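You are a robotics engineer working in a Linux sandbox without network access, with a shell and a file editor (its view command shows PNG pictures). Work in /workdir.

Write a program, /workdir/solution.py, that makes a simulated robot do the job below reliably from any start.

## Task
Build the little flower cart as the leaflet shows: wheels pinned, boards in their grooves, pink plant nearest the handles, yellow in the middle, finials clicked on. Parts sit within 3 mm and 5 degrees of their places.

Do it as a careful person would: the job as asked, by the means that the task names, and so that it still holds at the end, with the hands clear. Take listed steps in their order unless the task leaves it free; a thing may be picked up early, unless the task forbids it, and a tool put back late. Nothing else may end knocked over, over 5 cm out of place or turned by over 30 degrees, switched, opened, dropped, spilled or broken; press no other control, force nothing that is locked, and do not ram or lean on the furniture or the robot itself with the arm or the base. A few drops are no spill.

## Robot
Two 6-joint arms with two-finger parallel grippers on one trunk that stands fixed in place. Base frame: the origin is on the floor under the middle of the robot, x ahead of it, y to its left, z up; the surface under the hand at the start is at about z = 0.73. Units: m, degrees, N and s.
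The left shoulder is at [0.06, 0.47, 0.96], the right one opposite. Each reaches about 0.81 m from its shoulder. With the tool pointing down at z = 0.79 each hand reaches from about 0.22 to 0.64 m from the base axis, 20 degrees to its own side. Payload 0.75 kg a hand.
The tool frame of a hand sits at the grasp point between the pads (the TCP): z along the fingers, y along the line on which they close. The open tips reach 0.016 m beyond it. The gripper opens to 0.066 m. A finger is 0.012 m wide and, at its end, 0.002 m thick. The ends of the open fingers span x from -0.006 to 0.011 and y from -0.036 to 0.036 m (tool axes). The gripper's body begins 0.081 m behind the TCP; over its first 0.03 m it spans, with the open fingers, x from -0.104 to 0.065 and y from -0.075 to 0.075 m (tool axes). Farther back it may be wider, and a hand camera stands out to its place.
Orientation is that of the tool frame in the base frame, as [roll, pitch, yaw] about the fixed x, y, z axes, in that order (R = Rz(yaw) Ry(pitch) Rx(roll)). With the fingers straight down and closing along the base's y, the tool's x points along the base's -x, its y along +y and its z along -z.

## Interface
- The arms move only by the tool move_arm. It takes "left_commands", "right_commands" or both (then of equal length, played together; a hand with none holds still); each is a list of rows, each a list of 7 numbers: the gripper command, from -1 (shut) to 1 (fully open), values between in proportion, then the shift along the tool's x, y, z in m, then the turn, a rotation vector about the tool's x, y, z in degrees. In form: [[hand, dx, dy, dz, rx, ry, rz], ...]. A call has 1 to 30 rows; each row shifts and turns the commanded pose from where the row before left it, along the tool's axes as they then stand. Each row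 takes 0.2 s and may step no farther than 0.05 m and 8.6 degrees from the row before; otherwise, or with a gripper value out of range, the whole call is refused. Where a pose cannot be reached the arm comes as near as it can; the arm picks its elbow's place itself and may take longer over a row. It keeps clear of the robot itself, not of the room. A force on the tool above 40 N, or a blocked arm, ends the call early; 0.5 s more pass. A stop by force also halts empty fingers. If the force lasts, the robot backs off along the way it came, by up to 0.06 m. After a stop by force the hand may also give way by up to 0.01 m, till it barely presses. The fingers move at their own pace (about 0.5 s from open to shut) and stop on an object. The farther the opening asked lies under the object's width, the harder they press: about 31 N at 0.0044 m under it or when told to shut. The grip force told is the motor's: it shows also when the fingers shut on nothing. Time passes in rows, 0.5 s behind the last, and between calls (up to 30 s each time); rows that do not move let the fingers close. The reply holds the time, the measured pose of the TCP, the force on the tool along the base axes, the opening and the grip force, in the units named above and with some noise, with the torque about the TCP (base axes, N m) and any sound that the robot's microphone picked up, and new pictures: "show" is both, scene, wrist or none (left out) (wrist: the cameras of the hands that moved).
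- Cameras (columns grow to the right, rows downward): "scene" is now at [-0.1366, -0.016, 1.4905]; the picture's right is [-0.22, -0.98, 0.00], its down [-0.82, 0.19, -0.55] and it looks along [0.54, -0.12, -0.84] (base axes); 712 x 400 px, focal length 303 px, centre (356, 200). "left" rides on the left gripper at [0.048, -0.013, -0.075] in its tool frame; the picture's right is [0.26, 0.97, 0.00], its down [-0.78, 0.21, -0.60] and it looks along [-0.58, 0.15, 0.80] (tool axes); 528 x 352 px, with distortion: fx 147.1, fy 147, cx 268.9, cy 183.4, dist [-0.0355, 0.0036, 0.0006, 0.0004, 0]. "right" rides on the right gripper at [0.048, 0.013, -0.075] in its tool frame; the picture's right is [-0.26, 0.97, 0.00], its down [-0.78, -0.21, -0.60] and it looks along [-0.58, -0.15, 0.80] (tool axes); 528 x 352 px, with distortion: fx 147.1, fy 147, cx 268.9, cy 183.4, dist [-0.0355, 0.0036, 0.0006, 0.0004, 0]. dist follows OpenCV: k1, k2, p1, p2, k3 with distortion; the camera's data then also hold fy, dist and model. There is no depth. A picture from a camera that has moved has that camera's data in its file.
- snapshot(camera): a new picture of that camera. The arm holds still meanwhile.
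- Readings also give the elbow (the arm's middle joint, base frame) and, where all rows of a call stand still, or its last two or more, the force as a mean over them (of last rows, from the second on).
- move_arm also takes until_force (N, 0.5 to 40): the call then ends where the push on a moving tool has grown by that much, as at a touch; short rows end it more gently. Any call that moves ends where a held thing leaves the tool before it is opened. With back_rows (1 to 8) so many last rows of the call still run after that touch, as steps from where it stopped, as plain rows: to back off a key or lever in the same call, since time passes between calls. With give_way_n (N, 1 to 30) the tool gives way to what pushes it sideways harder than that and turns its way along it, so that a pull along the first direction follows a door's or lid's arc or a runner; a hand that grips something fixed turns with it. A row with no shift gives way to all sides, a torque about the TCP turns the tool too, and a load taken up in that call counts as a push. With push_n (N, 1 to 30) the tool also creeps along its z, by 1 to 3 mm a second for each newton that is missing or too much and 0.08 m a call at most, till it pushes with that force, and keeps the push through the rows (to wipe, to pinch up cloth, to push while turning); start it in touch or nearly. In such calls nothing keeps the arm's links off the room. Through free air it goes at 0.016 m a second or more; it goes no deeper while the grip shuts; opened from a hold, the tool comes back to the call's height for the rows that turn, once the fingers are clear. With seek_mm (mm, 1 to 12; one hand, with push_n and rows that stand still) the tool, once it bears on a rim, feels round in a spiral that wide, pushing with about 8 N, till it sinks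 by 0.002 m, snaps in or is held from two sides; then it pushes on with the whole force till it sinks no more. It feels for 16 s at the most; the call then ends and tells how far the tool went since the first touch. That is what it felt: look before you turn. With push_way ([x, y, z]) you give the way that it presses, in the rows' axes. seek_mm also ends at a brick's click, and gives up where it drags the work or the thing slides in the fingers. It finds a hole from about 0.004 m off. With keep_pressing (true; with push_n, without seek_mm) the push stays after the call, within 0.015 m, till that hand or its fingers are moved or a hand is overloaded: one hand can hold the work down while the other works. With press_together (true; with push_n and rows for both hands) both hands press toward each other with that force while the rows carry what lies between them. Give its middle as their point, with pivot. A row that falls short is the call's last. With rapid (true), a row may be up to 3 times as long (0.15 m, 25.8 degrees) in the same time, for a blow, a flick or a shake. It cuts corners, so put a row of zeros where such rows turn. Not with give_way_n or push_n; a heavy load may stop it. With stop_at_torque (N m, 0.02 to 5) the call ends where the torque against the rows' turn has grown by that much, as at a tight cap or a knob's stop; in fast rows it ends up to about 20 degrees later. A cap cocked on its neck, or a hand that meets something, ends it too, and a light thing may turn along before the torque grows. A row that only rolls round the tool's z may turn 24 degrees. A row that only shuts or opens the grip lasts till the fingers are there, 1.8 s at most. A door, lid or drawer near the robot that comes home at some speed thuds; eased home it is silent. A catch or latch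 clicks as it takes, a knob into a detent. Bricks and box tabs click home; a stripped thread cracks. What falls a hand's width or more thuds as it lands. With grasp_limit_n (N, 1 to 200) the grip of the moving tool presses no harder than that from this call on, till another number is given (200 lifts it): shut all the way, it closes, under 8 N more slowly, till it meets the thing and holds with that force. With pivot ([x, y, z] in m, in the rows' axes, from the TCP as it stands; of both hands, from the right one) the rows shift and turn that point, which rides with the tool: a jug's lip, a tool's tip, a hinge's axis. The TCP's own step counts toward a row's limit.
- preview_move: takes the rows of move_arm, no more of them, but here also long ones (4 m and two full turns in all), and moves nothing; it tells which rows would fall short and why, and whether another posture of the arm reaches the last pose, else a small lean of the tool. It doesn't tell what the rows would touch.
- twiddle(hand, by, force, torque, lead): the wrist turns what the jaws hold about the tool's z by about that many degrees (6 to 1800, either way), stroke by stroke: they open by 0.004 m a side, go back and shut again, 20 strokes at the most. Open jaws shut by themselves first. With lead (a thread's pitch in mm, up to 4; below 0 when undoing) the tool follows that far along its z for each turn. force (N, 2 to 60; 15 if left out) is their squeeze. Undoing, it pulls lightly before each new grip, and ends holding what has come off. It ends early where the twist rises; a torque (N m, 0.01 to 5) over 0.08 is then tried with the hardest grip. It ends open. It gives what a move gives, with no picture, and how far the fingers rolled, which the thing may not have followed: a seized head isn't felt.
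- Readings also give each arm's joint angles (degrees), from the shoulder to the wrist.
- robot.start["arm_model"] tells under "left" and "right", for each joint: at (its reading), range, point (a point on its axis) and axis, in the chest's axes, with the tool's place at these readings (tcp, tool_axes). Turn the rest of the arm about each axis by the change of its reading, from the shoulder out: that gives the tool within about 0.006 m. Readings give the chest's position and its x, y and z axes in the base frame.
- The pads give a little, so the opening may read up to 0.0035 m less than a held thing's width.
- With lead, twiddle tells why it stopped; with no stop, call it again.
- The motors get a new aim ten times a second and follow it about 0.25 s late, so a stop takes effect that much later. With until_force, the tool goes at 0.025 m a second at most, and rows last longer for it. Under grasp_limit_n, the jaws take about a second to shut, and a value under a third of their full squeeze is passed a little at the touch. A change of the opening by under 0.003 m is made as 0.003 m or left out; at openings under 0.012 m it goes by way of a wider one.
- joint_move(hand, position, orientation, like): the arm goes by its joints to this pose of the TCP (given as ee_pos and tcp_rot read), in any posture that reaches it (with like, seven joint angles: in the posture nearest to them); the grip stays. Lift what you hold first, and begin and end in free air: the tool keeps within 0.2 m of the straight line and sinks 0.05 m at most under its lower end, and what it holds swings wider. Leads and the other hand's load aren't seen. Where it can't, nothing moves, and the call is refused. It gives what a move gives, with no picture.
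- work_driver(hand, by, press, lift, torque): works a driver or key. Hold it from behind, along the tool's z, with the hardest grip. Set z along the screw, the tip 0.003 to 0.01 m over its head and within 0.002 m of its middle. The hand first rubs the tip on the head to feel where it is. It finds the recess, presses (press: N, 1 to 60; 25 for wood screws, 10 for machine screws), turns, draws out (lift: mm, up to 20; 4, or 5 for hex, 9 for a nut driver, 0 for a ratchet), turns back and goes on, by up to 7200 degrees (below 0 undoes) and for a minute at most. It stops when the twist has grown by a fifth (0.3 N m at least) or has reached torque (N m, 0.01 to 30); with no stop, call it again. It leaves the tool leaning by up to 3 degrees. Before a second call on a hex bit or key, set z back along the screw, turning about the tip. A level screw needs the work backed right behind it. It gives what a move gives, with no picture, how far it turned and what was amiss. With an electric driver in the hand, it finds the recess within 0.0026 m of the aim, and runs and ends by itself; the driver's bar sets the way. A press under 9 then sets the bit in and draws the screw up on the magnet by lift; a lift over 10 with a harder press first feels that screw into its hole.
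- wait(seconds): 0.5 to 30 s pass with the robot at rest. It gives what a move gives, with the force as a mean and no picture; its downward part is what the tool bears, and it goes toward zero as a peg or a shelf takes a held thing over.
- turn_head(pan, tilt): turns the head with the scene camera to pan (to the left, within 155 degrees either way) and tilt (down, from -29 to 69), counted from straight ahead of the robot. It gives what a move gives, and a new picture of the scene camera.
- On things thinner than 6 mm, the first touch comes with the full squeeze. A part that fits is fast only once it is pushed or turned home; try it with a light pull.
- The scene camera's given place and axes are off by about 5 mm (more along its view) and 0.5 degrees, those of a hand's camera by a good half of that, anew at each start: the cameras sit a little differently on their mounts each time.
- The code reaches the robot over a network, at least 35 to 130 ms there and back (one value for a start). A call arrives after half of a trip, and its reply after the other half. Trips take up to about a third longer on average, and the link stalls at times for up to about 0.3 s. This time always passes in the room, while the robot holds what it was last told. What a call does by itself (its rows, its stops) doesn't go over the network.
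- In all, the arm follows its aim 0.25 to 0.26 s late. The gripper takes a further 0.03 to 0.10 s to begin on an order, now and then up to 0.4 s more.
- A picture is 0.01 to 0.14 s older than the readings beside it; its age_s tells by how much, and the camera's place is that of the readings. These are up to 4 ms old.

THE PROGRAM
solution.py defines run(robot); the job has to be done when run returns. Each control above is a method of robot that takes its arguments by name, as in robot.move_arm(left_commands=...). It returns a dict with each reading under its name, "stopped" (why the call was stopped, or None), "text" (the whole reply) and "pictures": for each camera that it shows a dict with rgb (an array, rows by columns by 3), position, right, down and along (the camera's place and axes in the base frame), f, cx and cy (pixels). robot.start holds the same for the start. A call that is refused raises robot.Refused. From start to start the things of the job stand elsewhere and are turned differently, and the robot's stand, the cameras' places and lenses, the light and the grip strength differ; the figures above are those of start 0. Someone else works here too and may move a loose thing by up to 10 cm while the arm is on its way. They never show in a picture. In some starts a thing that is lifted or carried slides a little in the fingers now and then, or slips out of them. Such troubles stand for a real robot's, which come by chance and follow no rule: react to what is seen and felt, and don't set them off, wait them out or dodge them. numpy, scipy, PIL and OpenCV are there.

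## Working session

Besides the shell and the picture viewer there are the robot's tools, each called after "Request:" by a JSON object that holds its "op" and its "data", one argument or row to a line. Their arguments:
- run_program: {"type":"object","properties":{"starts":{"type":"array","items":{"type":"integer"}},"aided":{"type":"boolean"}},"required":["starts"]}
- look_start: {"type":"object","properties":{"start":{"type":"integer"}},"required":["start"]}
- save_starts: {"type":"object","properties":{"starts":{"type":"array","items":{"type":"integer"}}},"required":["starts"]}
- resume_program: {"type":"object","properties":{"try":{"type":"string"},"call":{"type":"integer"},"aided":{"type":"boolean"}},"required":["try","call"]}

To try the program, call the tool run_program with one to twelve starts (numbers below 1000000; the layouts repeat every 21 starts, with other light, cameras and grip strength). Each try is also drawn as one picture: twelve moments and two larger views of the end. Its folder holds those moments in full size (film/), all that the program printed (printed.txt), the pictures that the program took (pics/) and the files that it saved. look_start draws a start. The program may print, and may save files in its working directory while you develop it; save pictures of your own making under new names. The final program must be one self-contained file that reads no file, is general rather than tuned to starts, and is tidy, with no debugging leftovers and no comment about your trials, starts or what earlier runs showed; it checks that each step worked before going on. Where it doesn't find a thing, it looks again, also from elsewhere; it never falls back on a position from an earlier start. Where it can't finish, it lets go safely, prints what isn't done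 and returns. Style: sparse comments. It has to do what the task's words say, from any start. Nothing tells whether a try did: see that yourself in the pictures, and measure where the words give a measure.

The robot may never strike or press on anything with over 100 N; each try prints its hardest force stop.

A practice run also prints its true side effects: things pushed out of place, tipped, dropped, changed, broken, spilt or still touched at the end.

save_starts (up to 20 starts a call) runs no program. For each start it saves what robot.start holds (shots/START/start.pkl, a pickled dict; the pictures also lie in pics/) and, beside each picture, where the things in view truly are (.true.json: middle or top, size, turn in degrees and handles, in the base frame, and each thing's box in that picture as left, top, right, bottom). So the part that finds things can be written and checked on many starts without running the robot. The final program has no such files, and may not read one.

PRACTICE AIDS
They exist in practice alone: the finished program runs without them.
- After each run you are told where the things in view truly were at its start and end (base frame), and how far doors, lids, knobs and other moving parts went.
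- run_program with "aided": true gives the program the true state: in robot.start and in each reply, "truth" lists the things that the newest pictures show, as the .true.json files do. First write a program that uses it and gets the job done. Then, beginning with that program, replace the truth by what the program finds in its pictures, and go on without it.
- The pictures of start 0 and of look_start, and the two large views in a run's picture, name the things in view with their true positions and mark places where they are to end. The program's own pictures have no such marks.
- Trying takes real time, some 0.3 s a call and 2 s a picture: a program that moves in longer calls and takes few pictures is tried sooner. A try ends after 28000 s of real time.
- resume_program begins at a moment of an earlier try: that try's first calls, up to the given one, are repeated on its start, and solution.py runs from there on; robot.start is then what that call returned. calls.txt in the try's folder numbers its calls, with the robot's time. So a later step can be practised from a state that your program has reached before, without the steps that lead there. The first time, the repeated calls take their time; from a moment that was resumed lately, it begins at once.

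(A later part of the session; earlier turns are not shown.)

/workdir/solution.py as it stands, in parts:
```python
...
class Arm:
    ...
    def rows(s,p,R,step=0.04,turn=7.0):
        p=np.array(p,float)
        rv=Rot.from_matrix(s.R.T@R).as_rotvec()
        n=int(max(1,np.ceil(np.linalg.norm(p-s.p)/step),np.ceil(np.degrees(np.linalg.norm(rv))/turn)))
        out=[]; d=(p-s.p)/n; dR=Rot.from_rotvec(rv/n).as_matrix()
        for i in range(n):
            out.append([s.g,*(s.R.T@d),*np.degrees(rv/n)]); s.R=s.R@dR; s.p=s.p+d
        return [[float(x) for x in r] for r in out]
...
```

View /workdir/pics/a.png

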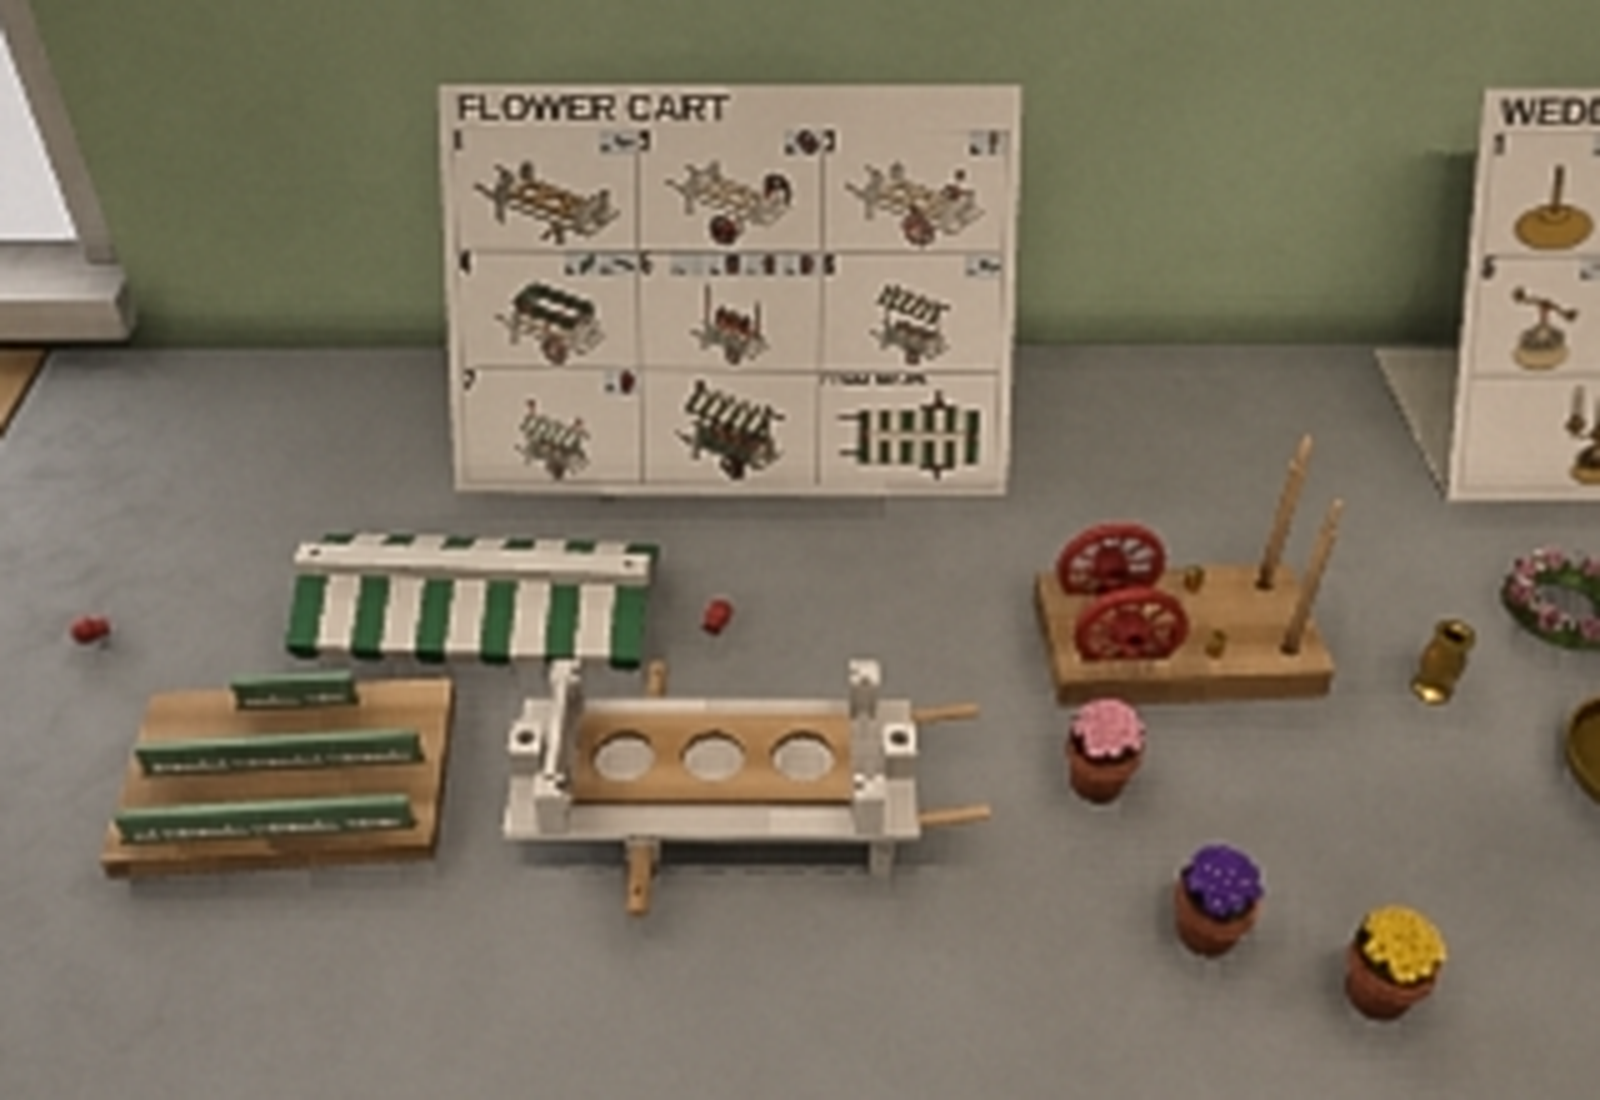

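View /workdir/pics/b.png

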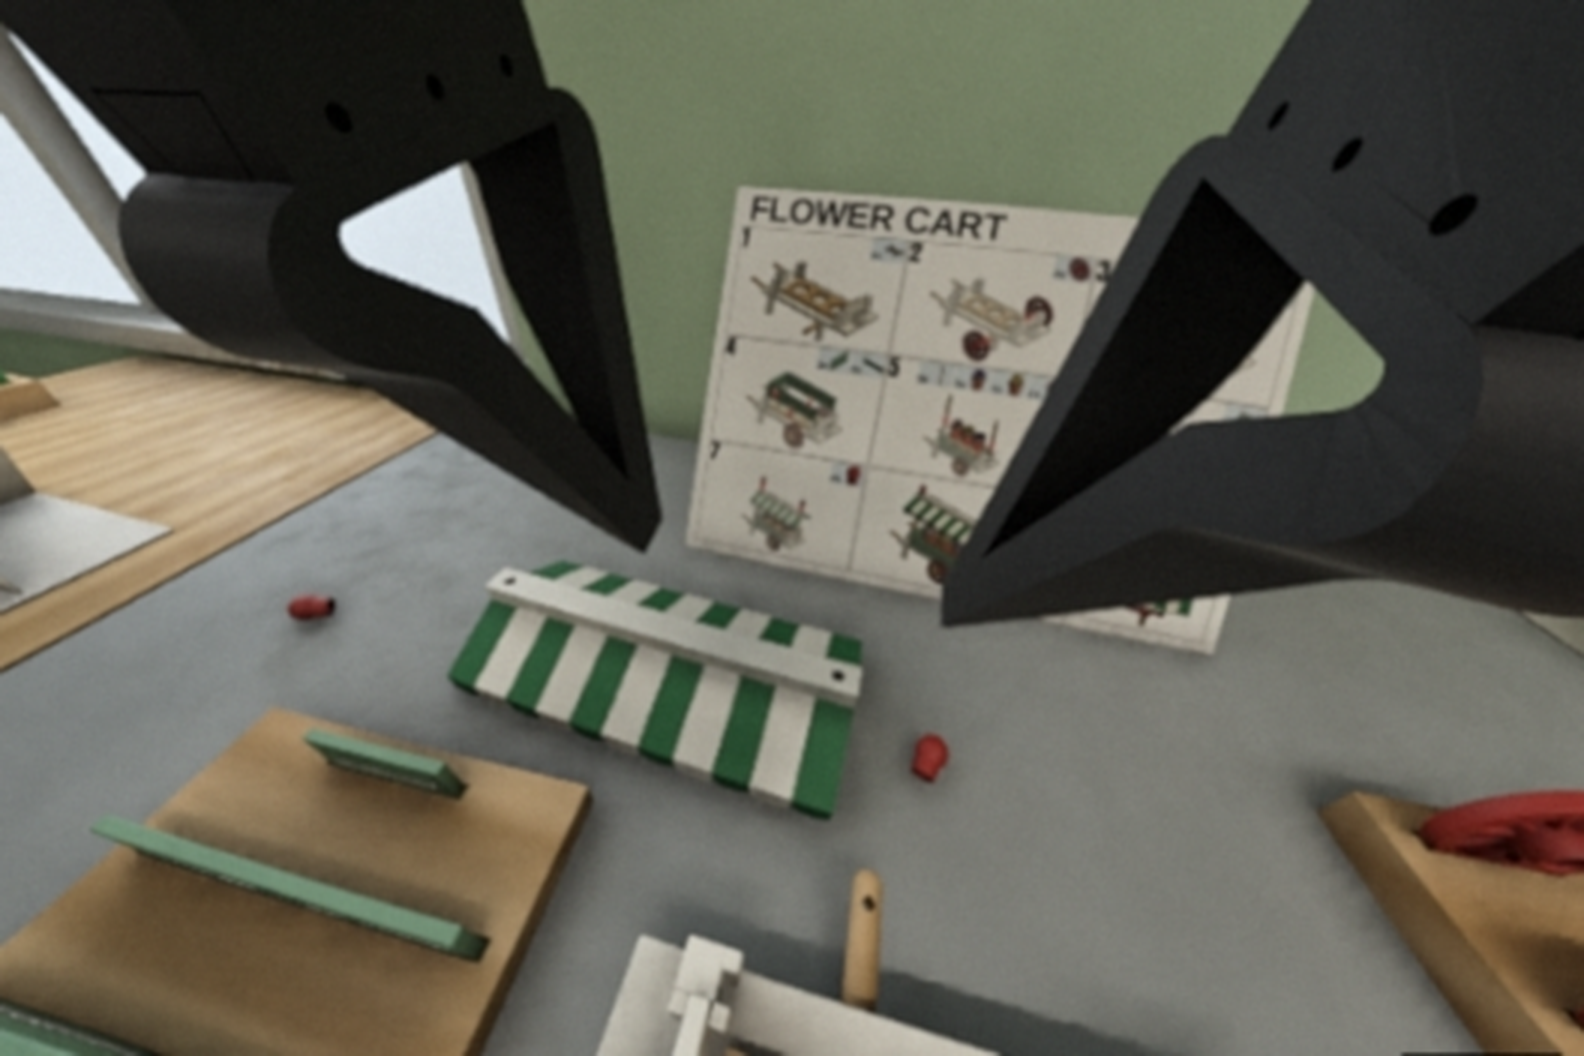

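```bash
cd /workdir; cat > dev/kin.py <<'EOF'
import numpy as np
from scipy.spatial.transform import Rotation as Rot
def rpy(r): return Rot.from_euler('xyz', r, degrees=True).as_matrix()
def Rz(a):
    c,s=np.cos(np.radians(a)),np.sin(np.radians(a)); return np.array([[c,-s,0],[s,c,0],[0,0,1.]])
def Ry(a):
    c,s=np.cos(np.radians(a)),np.sin(np.radians(a)); return np.array([[c,0,s],[0,1.,0],[-s,0,c]])
def Rx(a):
    c,s=np.cos(np.radians(a)),np.sin(np.radians(a)); return np.array([[1.,0,0],[0,c,-s],[0,s,c]])
DOWN=np.diag([-1.,1,-1])
L1=np.hypot(0.3,0.06); A1=np.degrees(np.arctan2(0.06,0.3)); L2=0.3; L3=0.1997
LO=np.array([-175,-104,2,-175,-105,-175.]); HI=np.array([175,70,178,175,126,175.])
def sh(side): return np.array([0.06,0.47 if side=='left' else -0.47,0.96])
def fk(side,q,full=False):
    s=-1 if side=='left' else 1
    R=Rz(s*q[0]); p=sh(side)
    e=p+R@Ry(q[1]+A1)@np.array([0,0,L1])
    R=R@Ry(q[1]+q[2]-90); w=e+R[:,0]*L2
    R=R@Rx(s*q[3])@Ry(q[4])@Rx(s*q[5])@Ry(90)
    t=w+R[:,2]*L3
    return (t,R,e,w) if full else (t,R)
def ik(side,p,R,near=None):
    s=-1 if side=='left' else 1
    w=p-R[:,2]*L3-sh(side); r=np.hypot(w[0],w[1]); d=np.hypot(r,w[2])
    if d>L1+L2-1e-4: return None
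    q0=np.degrees(np.arctan2(w[1],w[0]))
    a=np.degrees(np.arccos(np.clip((L1**2+d*d-L2**2)/(2*L1*d),-1,1))); b=np.degrees(np.arccos(np.clip((L1**2+L2**2-d*d)/(2*L1*L2),-1,1)))
    up=np.degrees(np.arctan2(r,w[2]))-a
    q1=up-A1; q2=180-b+A1
    M=(Rz(q0)@Ry(q1+q2-90)).T@R@Ry(-90)
    out=[]
    for sg in (1,-1):
        q4=sg*np.degrees(np.arccos(np.clip(M[0,0],-1,1)))
        q3=np.degrees(np.arctan2(sg*M[1,0],-sg*M[2,0])); q5=np.degrees(np.arctan2(sg*M[0,1],sg*M[0,2]))
        q=np.array([s*q0,q1,q2,s*q3,q4,s*q5])
        if (q>=LO).all() and (q<=HI).all(): out.append(q)
    if not out: return None
    if near is None: near=np.array([0,0,90,0,60,0])
    return min(out,key=lambda q:np.abs(q-near)[3:].sum())
def q6(r,side): return np.delete(np.array(r[side+'_joint angles']),2)
EOF
python3 -c "
import sys; sys.path.insert(0,'dev')
from kin import *
import pickle
L=pickle.load(open('runs/003_start0/log.pkl','rb'))
for r in L:
  if 'left_ee_pos' not in r: print(r.keys()); continue
  for side in ('left','right'):
    q=q6(r,side); p,R=fk(side,q); R2=rpy(r[side+'_tcp_rot'])
    print(side,((p-r[side+'_ee_pos'])*1000).round(1),Rot.from_matrix(R@R2.T).as_rotvec(degrees=True).round(2),(ik(side,np.array(r[side+'_ee_pos']),R2)-q).round(2))
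print(L[-1]['truth'][:2] if 'truth' in L[-1] else None)
" | tail -22; grep -E 'cart wheel|==' layouts.txt | awk '/==/{printf "\n%s ",$2;next}{printf "%s%s%s %s  ",$3,$4,"",$9}'; echo;  grep -E 'pole|==' layouts.txt | awk '/==/{printf "\n%s ",$2;next}{printf "%s%s%s  ",$3,$4,""}';  grep -E 'tail board' layouts.txt
```

```text
left [0.1 0.2 0.4] [ 0.03  0.05 -0.05] [-0.01 -0.06  0.12  0.04 -0.1   0.03]
right [-0.1  0.5 -0.1] [-0.02  0.09 -0.01] [-0.05 -0.1   0.1  -0.04 -0.08 -0.06]
left [0.7 0.2 0.7] [ 0.06  0.02 -0.04] [-0.05 -0.13  0.24  0.07 -0.11 -0.02]
right [-0.1  0.3  0.2] [-0.    0.09  0.07] [-0.08 -0.02  0.06  0.03 -0.12 -0.01]
left [0.6 0.2 0.5] [ 0.06  0.02 -0.04] [-0.04 -0.11  0.19  0.07 -0.07 -0.01]
right [ 0.1  0.1 -0.1] [0.09 0.05 0.07] [ 0.03 -0.06  0.03 -0.07 -0.05  0.1 ]
left [ 0.4 -0.3  0.2] [ 0.06  0.02 -0.04] [-0.14 -0.05  0.07  0.07 -0.03 -0.1 ]
right [ 0.4 -0.   0.3] [0.06 0.06 0.07] [ 0.   -0.12  0.16 -0.04 -0.11  0.07]
left [ 0.1 -0.5 -0.7] [ 0.1   0.02 -0.08] [-0.05 -0.72  1.27  0.07 -0.61  0.19]
right [ 0.4 -0.3  0.4] [ 0.03 -0.04  0.07] [ 0.07 -0.08  0.15 -0.04 -0.04  0.14]
dict_keys(['stopped', 'text', 'taken', 'truth', 'pictures'])

0 [0.552,-0.227, -88.0  [0.612,-0.224, -88.0  
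1 [0.606,-0.206, -112.0  [0.662,-0.229, -112.0  
2 [0.564,-0.249, -86.0  [0.624,-0.245, -86.0  
3 [0.621,-0.067, -91.0  [0.681,-0.068, -91.0  
4 [0.616,-0.214, -117.0  [0.67,-0.242, -117.0  
5 [0.6,-0.107, -98.0  [0.659,-0.115, -98.0  
6 [0.587,-0.213, -73.0  [0.645,-0.195, -73.0  
7 [0.528,-0.178, -57.0  [0.578,-0.146, -57.0  
8 [0.585,-0.164, -85.0  [0.645,-0.158, -85.0  
9 [0.555,-0.2, -90.0  [0.615,-0.2, -90.0  
10 [0.593,-0.225, -102.0  [0.652,-0.238, -102.0  
11 [0.558,-0.206, -87.0  [0.618,-0.202, -87.0  
12 [0.568,-0.127, -123.0  [0.618,-0.159, -123.0  
13 [0.551,-0.244, -91.0  [0.611,-0.244, -91.0  
14 [0.53,-0.217, -94.0  [0.589,-0.221, -94.0  
15 [0.512,-0.202, -84.0  [0.571,-0.195, -84.0  
16 [0.525,-0.234, -81.0  [0.584,-0.225, -81.0  
17 [0.561,-0.249, -88.0  [0.621,-0.246, -88.0  
18 [0.56,-0.189, -58.0  [0.611,-0.157, -58.0  
19 [0.548,-0.211, -93.0  [0.608,-0.214, -93.0  

0 [0.557,-0.336,  [0.617,-0.334,  
1 [0.565,-0.308,  [0.62,-0.331,  
2 [0.572,-0.358,  [0.631,-0.354,  
3 [0.618,-0.177,  [0.678,-0.178,  
4 [0.566,-0.312,  [0.62,-0.339,  
5 [0.584,-0.216,  [0.644,-0.224,  
6 [0.619,-0.318,  [0.676,-0.301,  
7 [0.587,-0.271,  [0.638,-0.238,  
8 [0.595,-0.273,  [0.655,-0.268,  
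9 [0.555,-0.31,  [0.615,-0.31,  
10 [0.57,-0.332,  [0.628,-0.345,  
11 [0.565,-0.315,  [0.625,-0.312,  
12 [0.509,-0.22,  [0.559,-0.252,  
13 [0.55,-0.354,  [0.61,-0.354,  
14 [0.522,-0.327,  [0.582,-0.33,  
15 [0.524,-0.311,  [0.583,-0.305,  
16 [0.542,-0.343,  [0.601,-0.333,  
17 [0.565,-0.359,  [0.625,-0.356,  
18 [0.617,-0.282,  [0.668,-0.251,  
19 [0.541,-0.32,  [0.601,-0.324,     tail board [0.522, 0.315, 0.755] [0.076, 0.006, 0.038] -87.0 0 {}
   tail board [0.573, 0.298, 0.755] [0.076, 0.006, 0.038] -88.0 0 {}
   tail board [0.475, 0.346, 0.755] [0.076, 0.006, 0.038] -99.0 0 {}
   tail board [0.445, 0.344, 0.755] [0.076, 0.006, 0.038] -82.0 0 {}
   tail board [0.447, 0.324, 0.755] [0.076, 0.006, 0.038] -91.0 0 {}
   tail board [0.445, 0.393, 0.755] [0.076, 0.006, 0.038] -118.0 0 {}
   tail board [0.452, 0.322, 0.755] [0.076, 0.006, 0.038] -127.0 0 {}
   tail board [0.434, 0.379, 0.755] [0.076, 0.006, 0.038] -102.0 0 {}
   tail board [0.61, 0.375, 0.755] [0.076, 0.006, 0.038] -94.0 0 {}
   tail board [0.565, 0.33, 0.755] [0.076, 0.006, 0.038] -92.0 0 {}
   tail board [0.592, 0.304, 0.755] [0.076, 0.006, 0.038] -87.0 0 {}
   tail board [0.57, 0.3, 0.755] [0.076, 0.006, 0.038] -82.0 0 {}
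   tail board [0.538, 0.342, 0.755] [0.076, 0.006, 0.038] -79.0 0 {}
   tail board [0.513, 0.348, 0.755] [0.076, 0.006, 0.038] -84.0 0 {}
   tail board [0.537, 0.304, 0.755] [0.076, 0.006, 0.038] -108.0 0 {}
   tail board [0.548, 0.321, 0.755] [0.076, 0.006, 0.038] -83.0 0 {}
   tail board [0.528, 0.368, 0.755] [0.076, 0.006, 0.038] -88.0 0 {}
   tail board [0.45, 0.305, 0.755] [0.076, 0.006, 0.038] -75.0 0 {}
   tail board [0.535, 0.275, 0.755] [0.076, 0.006, 0.038] -92.0 0 {}
   tail board [0.522, 0.351, 0.755] [0.076, 0.006, 0.038] -99.0 0 {}Traceback (most recent call last):
  File "<string>", line 10, in <module>
    print(side,((p-r[side+'_ee_pos'])*1000).round(1),Rot.from_matrix(R@R2.T).as_rotvec(degrees=True).round(2),(ik(side,np.array(r[side+'_ee_pos']),R2)-q).round(2))
                                                                                                               ~~~~~~~~~~~~~~~~~~~~~~~~~~~~~~~~~~~~~~~^~
TypeError: unsupported operand type(s) for -: 'NoneType' and 'float'
```

```bash
cd /workdir; cat > dev/base1.py <<'EOF'
import pickle, time
LOG=[]
CAMP={'left':np.array([0.048,-0.013,-0.075]),'right':np.array([0.048,0.013,-0.075])}
def unit(v): v=np.array(v,float); return v/np.linalg.norm(v)
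def frame(z,xhint):
    z=unit(z); y=unit(np.cross(z,xhint)); return np.c_[np.cross(y,z),y,z]
class Arm:
    def __init__(s, robot, side):
        s.robot=robot; s.side=side; r=robot.start
        s.p=np.array(r[side+'_ee_pos']); s.R=rpy(r[side+'_tcp_rot']); s.g=1.0; s.last=r; s.q=q6(r,side)
    def row(s,p,R):
        o=[s.g,*(s.R.T@(p-s.p)),*Rot.from_matrix(s.R.T@R).as_rotvec(degrees=True)]; s.p=np.array(p,float); s.R=R
        return [float(x) for x in o]
    def send(s,rows,quiet=False,**kw):
        for i in range(0,len(rows),30):
            r=s.robot.move_arm(**{s.side+'_commands':rows[i:i+30]},**kw)
        s.last=r; s.q=q6(r,s.side)
        e=np.array(r[s.side+'_ee_pos'])-s.p
        er=Rot.from_matrix(rpy(r[s.side+'_tcp_rot'])@s.R.T).as_rotvec(degrees=True)
        if not quiet: print(s.side,'cmd',s.p.round(4),'err',(e*1000).round(1),er.round(1),'F',r[s.side+'_ft_force'],'J',s.q,r['stopped'])
        LOG.append(('move',s.side,s.p.copy(),s.R.copy(),r))
        return r
    def go(s,p,R,step=0.04,turn=7.0,**kw):
        p=np.array(p,float); p0,R0=s.p,s.R
        rv=Rot.from_matrix(R0.T@R).as_rotvec()
        n=int(max(1,np.ceil(np.linalg.norm(p-p0)/step),np.ceil(np.degrees(np.linalg.norm(rv))/turn)))
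        return s.send([s.row(p0+(p-p0)*t,R0@Rot.from_rotvec(rv*t).as_matrix()) for t in np.arange(1,n+1)/n],**kw)
    def goq(s,q,**kw):
        q0=ik(s.side,s.p,s.R,s.q); n=1
        while True:
            P=[fk(s.side,q0+(q-q0)*t) for t in np.arange(n+1)/n]
            if all(np.linalg.norm(a[0]-b[0])<0.04 and Rot.from_matrix(a[1].T@b[1]).magnitude()<np.radians(8) for a,b in zip(P,P[1:])) and np.abs(q-q0).max()/n<8: break
            n+=1
        return s.send([s.row(*a) for a in P[1:]],**kw)
    def snap(s):
        r=s.robot.snapshot(camera=s.side); LOG.append(('snap',s.side,s.last,r)); return r
    def view(s,target,dist,az,tilt,roll=0,lift=0.0,off=0.02):
        z=np.array([np.sin(np.radians(tilt))*np.cos(np.radians(az)),np.sin(np.radians(tilt))*np.sin(np.radians(az)),-np.cos(np.radians(tilt))])
        R=Rz(az)@Ry(-tilt)@DOWN@Rz(roll)
        p=np.array(target)-z*dist-R[:,0]*off
        q=ik(s.side,p,R,s.q)
        if q is None: print('unreachable',target,az,tilt); return
        if lift:
            for pp,RR in ((s.p,s.R),(p,R)):
                for l in (lift,lift*0.7,lift*0.4,0):
                    qq=ik(s.side,pp+[0,0,l],RR,s.q)
                    if qq is not None: break
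                s.goq(qq,quiet=True)
        s.goq(q); s.snap()
EOF
cat dev/kin.py dev/base1.py > solution.py; cat >> solution.py <<'EOF'
def run(robot):
    L=Arm(robot,'left'); R=Arm(robot,'right')
    R.go([0.3,-0.55,1.05],DOWN)
    # leaflet
    for tg in ([0.80,0.16,0.92],[0.80,0.06,0.92],[0.78,0.16,0.85],[0.78,0.06,0.85]):
        for d in (0.10,0.12,0.14,0.16,0.18,0.2):
            n=len(LOG); L.view(tg,d,-25,70,off=0.0)
            if len(LOG)>n: break
    L.go([0.45,0.2,0.95],Ry(-20)@DOWN)
    # chassis
    for tg,az,tilt,roll in [([0.443,0.10,0.81],-45,0,0),([0.443,0.03,0.81],-45,5,45),([0.443,0.10,0.81],0,0,0),([0.443,0.10,0.81],-90,0,0),([0.443,0.12,0.81],-90,40,0),([0.40,0.08,0.81],-10,40,0),([0.42,0.12,0.81],-45,40,0),([0.5,0.08,0.80],-45,20,0),([0.443,-0.04,0.81],-60,40,0)]:
        L.view(tg,0.05,az,tilt,roll)
    L.view([0.38,0.07,0.765],0.05,-10,45,lift=0.06)
    L.view([0.38,0.07,0.765],0.05,-60,45)
    L.view([0.38,0.07,0.765],0.05,-45,0)
    # boards
    L.view([0.42,0.31,0.77],0.05,0,40,lift=0.08)
    L.view([0.47,0.31,0.77],0.05,0,0)
    L.view([0.47,0.36,0.77],0.05,-80,30)
    L.view([0.52,0.31,0.77],0.05,0,40)
    L.view([0.52,0.31,0.77],0.06,0,0,170)
    # canopy
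    L.view([0.625,0.28,0.78],0.05,-20,25,lift=0.03)
    L.view([0.625,0.21,0.78],0.05,0,30)
    L.view([0.625,0.33,0.78],0.05,-70,40)
    L.view([0.597,0.479,0.74],0.035,0,0,lift=0.08,off=0.005)
    L.view([0.597,0.479,0.74],0.035,0,0,60,off=0.005)
    L.view([0.597,0.479,0.74],0.035,0,0,-60,off=0.005)
    L.view([0.597,0.479,0.74],0.035,0,0,-120,off=0.005)
    L.go([0.5,0.5,0.95],L.R)
    L.goq(ik('left',np.array([0.3,0.55,1.05]),DOWN))
    for tg,az,tilt,roll,d in [([0.443,-0.06,0.81],45,5,0,0.05),([0.443,-0.08,0.81],90,40,0,0.05),([0.42,-0.06,0.81],10,40,0,0.05),([0.443,0.02,0.81],45,30,0,0.05),([0.552,-0.227,0.81],0,35,0,0.05),([0.552,-0.227,0.81],30,10,0,0.05),([0.56,-0.28,0.80],10,35,0,0.07),([0.557,-0.336,0.89],0,50,0,0.04),([0.557,-0.336,0.89],0,10,0,0.04),([0.321,-0.331,0.79],0,45,0,0.06),([0.321,-0.331,0.79],0,0,0,0.05)]:
        R.view(tg,d,az,tilt,roll,lift=0.1)
    pickle.dump(LOG,open('log.pkl','wb'))
EOF
```

```text
(no output)
```

Request:
{"op": "run_program", "data": {
  "starts": [0],
  "aided": true
}}

```text
start 0: the program ran to its end; ended at 182 s after 112 calls; force stops 0; side effects: none; picture: runs/004_start0/film.png
truly, at the start (base frame, m): cart chassis middle [0.443, 0.021, 0.777], turned 89.0 degrees; side board middle [0.423, 0.309, 0.755], turned -87.0 degrees; side board middle [0.473, 0.312, 0.755], turned -87.0 degrees; tail board middle [0.522, 0.315, 0.755], turned -87.0 degrees; cart wheel middle [0.552, -0.227, 0.782], turned -88.0 degrees; canopy pole middle [0.557, -0.336, 0.813], turned -88.0 degrees; cart wheel middle [0.612, -0.224, 0.782], turned -88.0 degrees; canopy pole middle [0.617, -0.334, 0.813], turned -88.0 degrees; striped canopy middle [0.625, 0.213, 0.754], turned -93.0 degrees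; pink potted plant middle [0.468, -0.198, 0.766], turned -85.0 degrees; yellow potted plant middle [0.321, -0.331, 0.766], turned -66.0 degrees; purple potted plant middle [0.361, -0.244, 0.766], turned 62.0 degrees; ball finial middle [0.597, 0.479, 0.739], turned -61.0 degrees; ball finial middle [0.607, 0.045, 0.739], turned 159.0 degrees; board rack middle [0.473, 0.312, 0.739], turned -87.0 degrees; wheel rack middle [0.584, -0.27, 0.743], turned -88.0 degrees
truly, at the end (base frame, m): cart chassis middle [0.448, 0.02, 0.777], turned 87.0 degrees; side board middle [0.423, 0.309, 0.755], turned -87.0 degrees; side board middle [0.473, 0.312, 0.755], turned -87.0 degrees; tail board middle [0.522, 0.315, 0.755], turned -87.0 degrees; cart wheel middle [0.552, -0.227, 0.782], turned -88.0 degrees; linch pin middle [0.554, -0.286, 0.756], turned -88.0 degrees; canopy pole middle [0.557, -0.336, 0.813], turned -88.0 degrees; cart wheel middle [0.612, -0.224, 0.782], turned -88.0 degrees; linch pin middle [0.614, -0.284, 0.756], turned -88.0 degrees; canopy pole middle [0.617, -0.334, 0.813], turned -88.0 degrees; striped canopy middle [0.625, 0.213, 0.754], turned -93.0 degrees; pink potted plant middle [0.468, -0.198, 0.766], turned -85.0 degrees; yellow potted plant middle [0.321, -0.331, 0.766], turned -66.0 degrees; purple potted plant middle [0.361, -0.244, 0.766], turned 62.0 degrees; ball finial middle [0.597, 0.479, 0.739], turned -61.0 degrees; ball finial middle [0.607, 0.045, 0.739], turned 159.0 degrees
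1   0.8333] err [-1.8 -3.2  1.4] [-0.8  0.3 -0.1] F [-10.5, 6.4, 1.9] J [ 29.7  44.5  69.9 -20.9  40.9  42.6] None
left cmd [0.6192 0.3458 0.8312] err [ 2.8 -3.1  2.7] [-0.4 -0.3  0.3] F [0.4, -0.3, 2.1] J [  0.6  44.8  74.1  47.6  55.1 -95.4] None
left cmd [0.602 0.479 0.775] err [ 1.2 -5.8  2.9] [-1.1 -0.1 -0.1] F [2.3, 0.1, 2.2] J [-0.7 50.9 63.8  1.2 65.2 -1.4] None
left cmd [0.5995 0.4747 0.775 ] err [ 0.7 -3.3 -1.8] [-1.1  0.3  0.6] F [0.7, 0.6, 0.0] J [ -0.5  51.   64.6   1.1  64.7 -60.5] None
left cmd [0.5995 0.4833 0.775 ] err [-2.1 -6.9 -5. ] [-1.1  0.5 -0.2] F [7.8, 0.0, -0.9] J [-1.1 51.  65.3  1.2 64.3 58.1] None
left cmd [0.5945 0.4833 0.775 ] err [ -4.4  -6.4 -13.8] [-1.   1.4 -0.4] F [8.1, -0.2, -4.4] J [ -1.1  51.   67.2   1.1  63.2 118. ] None
left cmd [0.5  0.5  0.95] err [ 1.9 -4.1 -8.9] [-1.   0.6  0.1] F [10.2, 0.1, -0.5] J [ -3.8  19.5  86.3   1.1  74.7 115.9] None
left cmd [0.3  0.55 1.05] err [ 2.7 -0.9 -3.1] [-1.2 -0.2  0.4] F [6.0, 1.5, 1.7] J [-19.  -19.4 112.5   1.2  87.2 -18.8] None
right cmd [ 0.454  -0.049   0.8616] err [0.6 2.5 4.5] [ 0.1 -0.2 -0. ] F [1.0, 0.1, 2.0] J [47.1 48.7 50.5 -0.3 75.7  2.1] None
right cmd [ 0.443  -0.0968  0.8612] err [1.7 0.5 7.3] [ 0.1 -0.3  0.2] F [1.0, -0.2, 3.1] J [ 32.5  31.   92.4  50.4  44.7 -91.3] None
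right cmd [ 0.4034 -0.0629  0.8612] err [1.2 1.5 7.5] [ 0.1 -0.3 -0.2] F [-0.3, 1.4, 2.7] J [ 60.6  29.1  95.9 128.  -39.4 -92.2] None
right cmd [0.4376 0.0146 0.8633] err [0.7 0.8 4.4] [-0.1 -0.2 -0. ] F [1.7, 0.4, 2.8] J [  53.5   39.8   72.1  172.9  -38.5 -167.1] None
right cmd [ 0.5397 -0.227   0.8624] err [0.3 2.5 5.1] [ 0.5 -0.2 -0.3] F [-0.6, 1.4, 2.3] J [  33.8   27.4   96.7  142.1  -31.  -117.3] None
right cmd [ 0.5615 -0.2215  0.8627] err [-0.2  0.8  5.7] [ 0.2  0.1 -0.1] F [0.8, 0.9, 3.2] J [26.1 39.9 66.9  1.  63.3 -4.2] None
right cmd [ 0.5366 -0.2841  0.8688] err [0.3 1.  5.4] [ 0.5 -0.1 -0.3] F [1.1, 0.8, 3.4] J [ 24.5  20.7 106.8 -24.4  19.9  35.4] None
right cmd [ 0.5392 -0.336   0.931 ] err [0.7 1.  4.5] [ 0.6 -0.3 -0.1] F [-0.2, 0.4, 2.5] J [ 22.4  10.5 116.5 -74.2  17.4  88.8] None
right cmd [ 0.5698 -0.336   0.9329] err [1.3 0.8 4.7] [ 0.4 -0.2  0.1] F [0.2, -0.3, 2.4] J [15.7 29.5 71.6 -2.5 69.  16.3] None
right cmd [ 0.2927 -0.331   0.8466] err [3.4 2.4 4.4] [ 0.8 -0.4  0.2] F [1.4, -0.5, 3.1] J [ 55.9  -3.6 158.6  82.8 -35.9 -35.1] None
right cmd [ 0.341 -0.331  0.84 ] err [1.3 2.2 5.1] [ 0.3 -0.4  0. ] F [1.2, -0.5, 2.7] J [ 26.5   6.9 126.3   0.2  46.3  26.3] None
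```

```bash
cd /workdir; head -28 runs/004_start0/printed.txt | cut -c1-170; ls runs/004_start0/pics/*.png | xargs -n1 basename | tr '\n' ' '; cat > dev/mont.py <<'EOF'
import sys
from PIL import Image, ImageDraw
# usage: mont.py out cols scale files...
out,cols,sc=sys.argv[1],int(sys.argv[2]),float(sys.argv[3]); fs=sys.argv[4:]
ims=[Image.open(f).convert('RGB') for f in fs]
ims=[i.rotate(180) if i.size==(528,352) else i for i in ims]
ims=[i.resize((int(i.width*sc),int(i.height*sc)),Image.LANCZOS) for i in ims]
w=max(i.width for i in ims); h=max(i.height for i in ims)
W=Image.new('RGB',(w*cols,h*((len(ims)+cols-1)//cols)))
for k,(i,f) in enumerate(zip(ims,fs)):
    ImageDraw.Draw(i).text((3,3),f.split('/')[-1][:-4],fill=(255,255,0)); W.paste(i,((k%cols)*w,(k//cols)*h))
W.save(out)
EOF
python3 dev/mont.py pics/a.png 2 1.8 $(ls runs/004_start0/pics/*_left.png | sed -n 2,5p)
```

```text
right cmd [ 0.3  -0.55  1.05] err [-2.   1.8 -4.7] [0.6 0.  0. ] F [-4.4, 1.2, -3.8] J [-18.7 -20.3 113.6   0.6  87.  -18.7] None
left cmd [0.7148 0.1997 0.9542] err [-1.4  0.2 -1.3] [-0.8  1.   0.8] F [-7.8, 4.4, 4.3] J [ 21.7  42.1  71.5 -42.8  -4.   42.9] None
left cmd [0.7148 0.0997 0.9542] err [-3.2 -1.  -1.5] [-0.2  0.4 -0.4] F [-6.0, 7.7, 4.3] J [ 31.1  52.   52.7 -42.    7.7  43.9] None
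left cmd [0.6948 0.1997 0.8842] err [ -0.8  -1.4 -18.4] [0.2 1.8 0.1] F [13.2, -5.0, -5.4] J [ 22.5  47.9  78.4 -10.  -14.6   9.2] None
left cmd [0.6948 0.0997 0.8842] err [-1.4 -1.2 -0.2] [-0.3  0.4 -0. ] F [-8.3, 2.8, 5.3] J [ 32.2  54.5  61.8  48.9  -8.8 -45.7] None
left cmd [0.45 0.2  0.95] err [ 3.9 -2.9 -5.7] [-0.1  0.4  0.2] F [8.2, -6.6, -1.4] J [  39.8   16.5   92.7  165.1  -56.5 -133.4] None
left cmd [0.4571 0.0859 0.86  ] err [ 0.6 -0.9  3.3] [-0.6  0.1 -0.1] F [-10.2, 10.3, -0.4] J [43.8 46.4 55.2  0.6 78.  -1.4] None
left cmd [0.4399 0.0131 0.861 ] err [-3.  -0.9  3.7] [-0.1  0.   0.1] F [-10.1, 12.8, 0.3] J [ 50.7  53.7  41.3  -0.4  80.1 -39.2] None
left cmd [0.463 0.1   0.86 ] err [ -0.6  -1.4 -10.9] [ 0.6  0.9 -0.4] F [11.8, -10.0, -3.0] J [42.6 47.  56.9  0.2 77.2 42.2] None
left cmd [0.443 0.08  0.86 ] err [  0.4   2.  -10.6] [0.6 1.1 0.3] F [10.6, -11.3, -2.3] J [ 45.2  46.6  57.6   0.3  77.  -44.6] None
left cmd [0.443  0.1368 0.8612] err [-1.3 -1.9 -6.4] [ 0.5  1.2 -0.2] F [8.6, -5.3, -3.7] J [ 28.4  29.6  97.8  52.3  45.9 -97. ] None
left cmd [0.3834 0.0829 0.8612] err [ 1.9 -2.4 -7. ] [ 0.7  0.2 -0.4] F [3.3, -7.9, -5.6] J [ 61.5  26.9 103.1 123.8 -37.2 -86.7] None
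left cmd [0.4081 0.1319 0.8612] err [ 1.1 -2.2 -3.8] [-0.3  0.7  0.5] F [5.6, -5.9, -6.1] J [ 43.9  18.3 117.5  11.3   4.6 -11.3] None
left cmd [0.5012 0.0788 0.8538] err [-1.7 -1.3  2.8] [-0.3  0.1 -0. ] F [-9.5, 7.7, 0.3] J [41.3 40.5 70.1  2.  49.5 -4.7] None
left cmd [ 0.4346 -0.0254  0.8612] err [ -2.4   0.1 -12.6] [ 1.4  1.  -0.1] F [9.0, -10.1, -4.3] J [ 51.3  39.4  80.3  14.3  23.  -20.1] None
left cmd [0.3591 0.0737 0.8145] err [ 2.1 -4.7  6.6] [-0.8 -0.3 -0.5] F [0.2, -0.2, 2.3] J [ 66.6  31.4 106.9 105.8 -37.5 -63.1] None
left cmd [0.3694 0.0884 0.8145] err [ 0.6 -1.8 -6.9] [0.7 0.4 0.1] F [5.5, -5.1, -4.9] J [  47.6   27.   119.2  138.    12.9 -147.7] None
left cmd [0.3941 0.0559 0.815 ] err [ 0.7 -0.8  2.7] [-0.5  0.2  0.1] F [-6.8, 9.2, 0.7] J [50.9 45.  67.   0.5 67.8  5.8] None
left cmd [0.4032 0.31   0.8212] err [ 2.6 -6.5  4.6] [-1.1 -0.1 -0.6] F [0.5, 0.1, 2.6] J [ 36.8  12.6 138.   77.2 -22.2 -46.4] None
left cmd [0.49 0.31 0.82] err [-2.4 -3.2  2. ] [-1.2  0.  -0.1] F [-8.2, 2.4, 0.4] J [20.4 31.  92.3  1.3 56.4 19.5] None
left cmd [0.4687 0.3676 0.8233] err [-1.  -4.8 -5.6] [-0.6  1.1 -0.3] F [8.1, -0.2, -4.4] J [   1.    25.8  109.7   42.3   48.  -109. ] None
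left cmd [0.5032 0.31   0.8212] err [-0.2 -1.3 -6.3] [-0.3  0.9 -0.3] F [7.1, -2.4, -6.6] J [ 26.7  23.8 119.4  92.4 -16.1 -71.2] None
left cmd [0.5003 0.3065 0.83  ] err [-2.4 -3.9  1.1] [-0.9  0.3  0.3] F [-8.4, 3.7, 1.4] J [  20.6   32.    88.4    1.    59.4 -149.7] None
left cmd [0.6222 0.281  0.8338] err [-0.4 -3.3  5.9] [-0.7 -0.2 -0.1] F [1.4, -0.9, 3.1] J [18.5 40.  75.9  2.1 38.8 -2.8] None
left cmd [0.6173 0.21   0.8333] err [-1.8 -3.2  1.4] [-0.8  0.3 -0.1] F [-10.5, 6.4, 1.9] J [ 29.7  44.5  69.9 -20.9  40.9  42.6] None
left cmd [0.6192 0.3458 0.8312] err [ 2.8 -3.1  2.7] [-0.4 -0.3  0.3] F [0.4, -0.3, 2.1] J [  0.6  44.8  74.1  47.6  55.1 -95.4] None
left cmd [0.602 0.479 0.775] err [ 1.2 -5.8  2.9] [-1.1 -0.1 -0.1] F [2.3, 0.1, 2.2] J [-0.7 50.9 63.8  1.2 65.2 -1.4] None
left cmd [0.5995 0.4747 0.775 ] err [ 0.7 -3.3 -1.8] [-1.1  0.3  0.6] F [0.7, 0.6, 0.0] J [ -0.5  51.   64.6   1.1  64.7 -60.5] None
000_left.png 000_right.png 000_scene.png 004_left.png 006_left.png 008_left.png 011_left.png 015_left.png 017_left.png 019_left.png 022_left.png 025_left.png 027_left.png 030_left.png 032_left.png 034_left.png 040_left.png 042_left.png 045_left.png 050_left.png 052_left.png 055_left.png 057_left.png 060_left.png 065_left.png 067_left.png 070_left.png 075_left.png 077_left.png 080_left.png 082_left.png 090_right.png 094_right.png 099_right.png 104_right.png 108_right.png 113_right.png 118_right.png 122_right.png 127_right.png 132_right.png 136_right.png 
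```

View /workdir/pics/a.png

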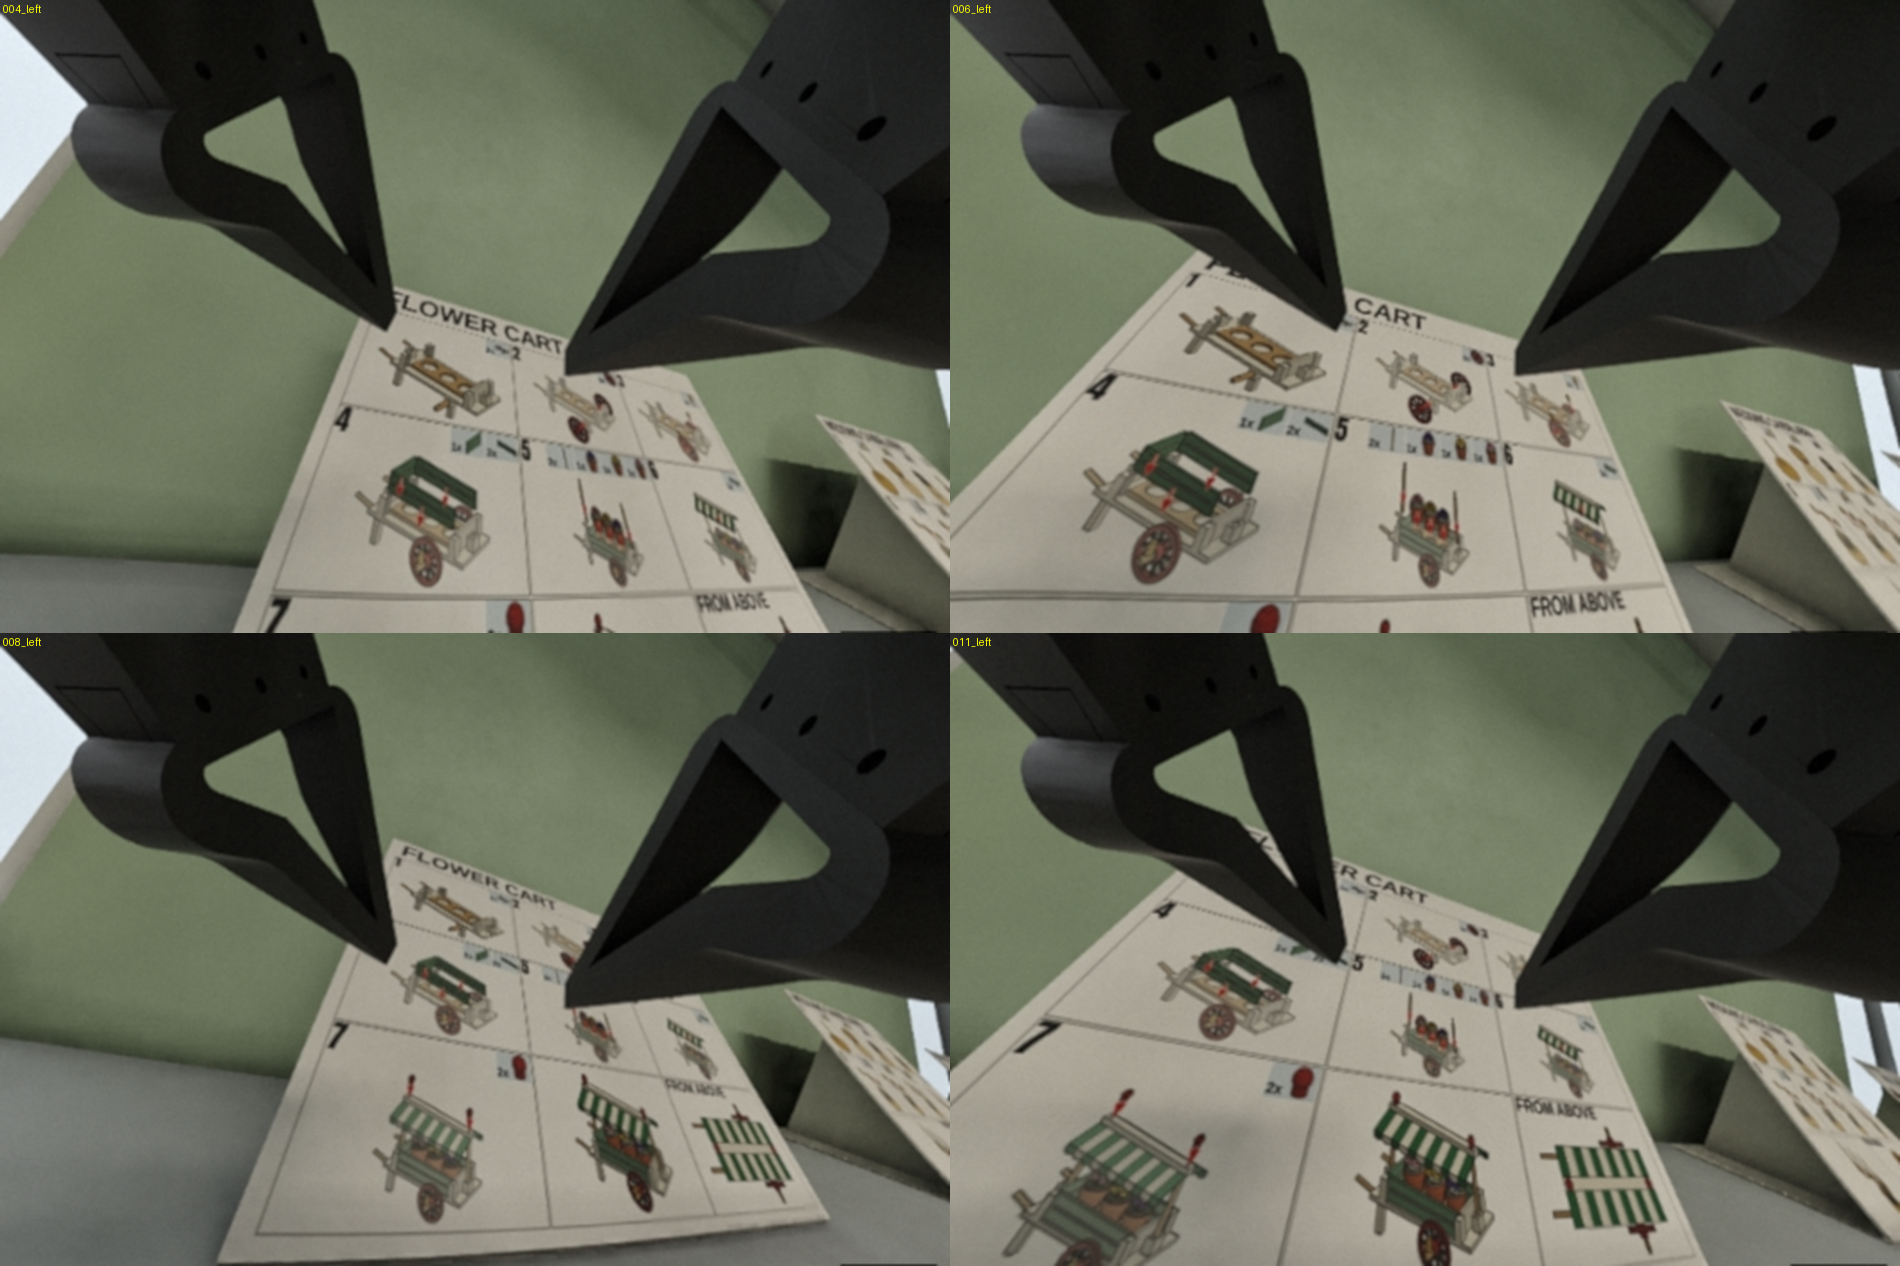

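```bash
cd /workdir; P=runs/004_start0/pics; python3 dev/mont.py pics/a.png 3 1.25 $P/0{15,17,19,22,25,27,30,32,34,40,42,45}_left.png
```

```text
(no output)
```

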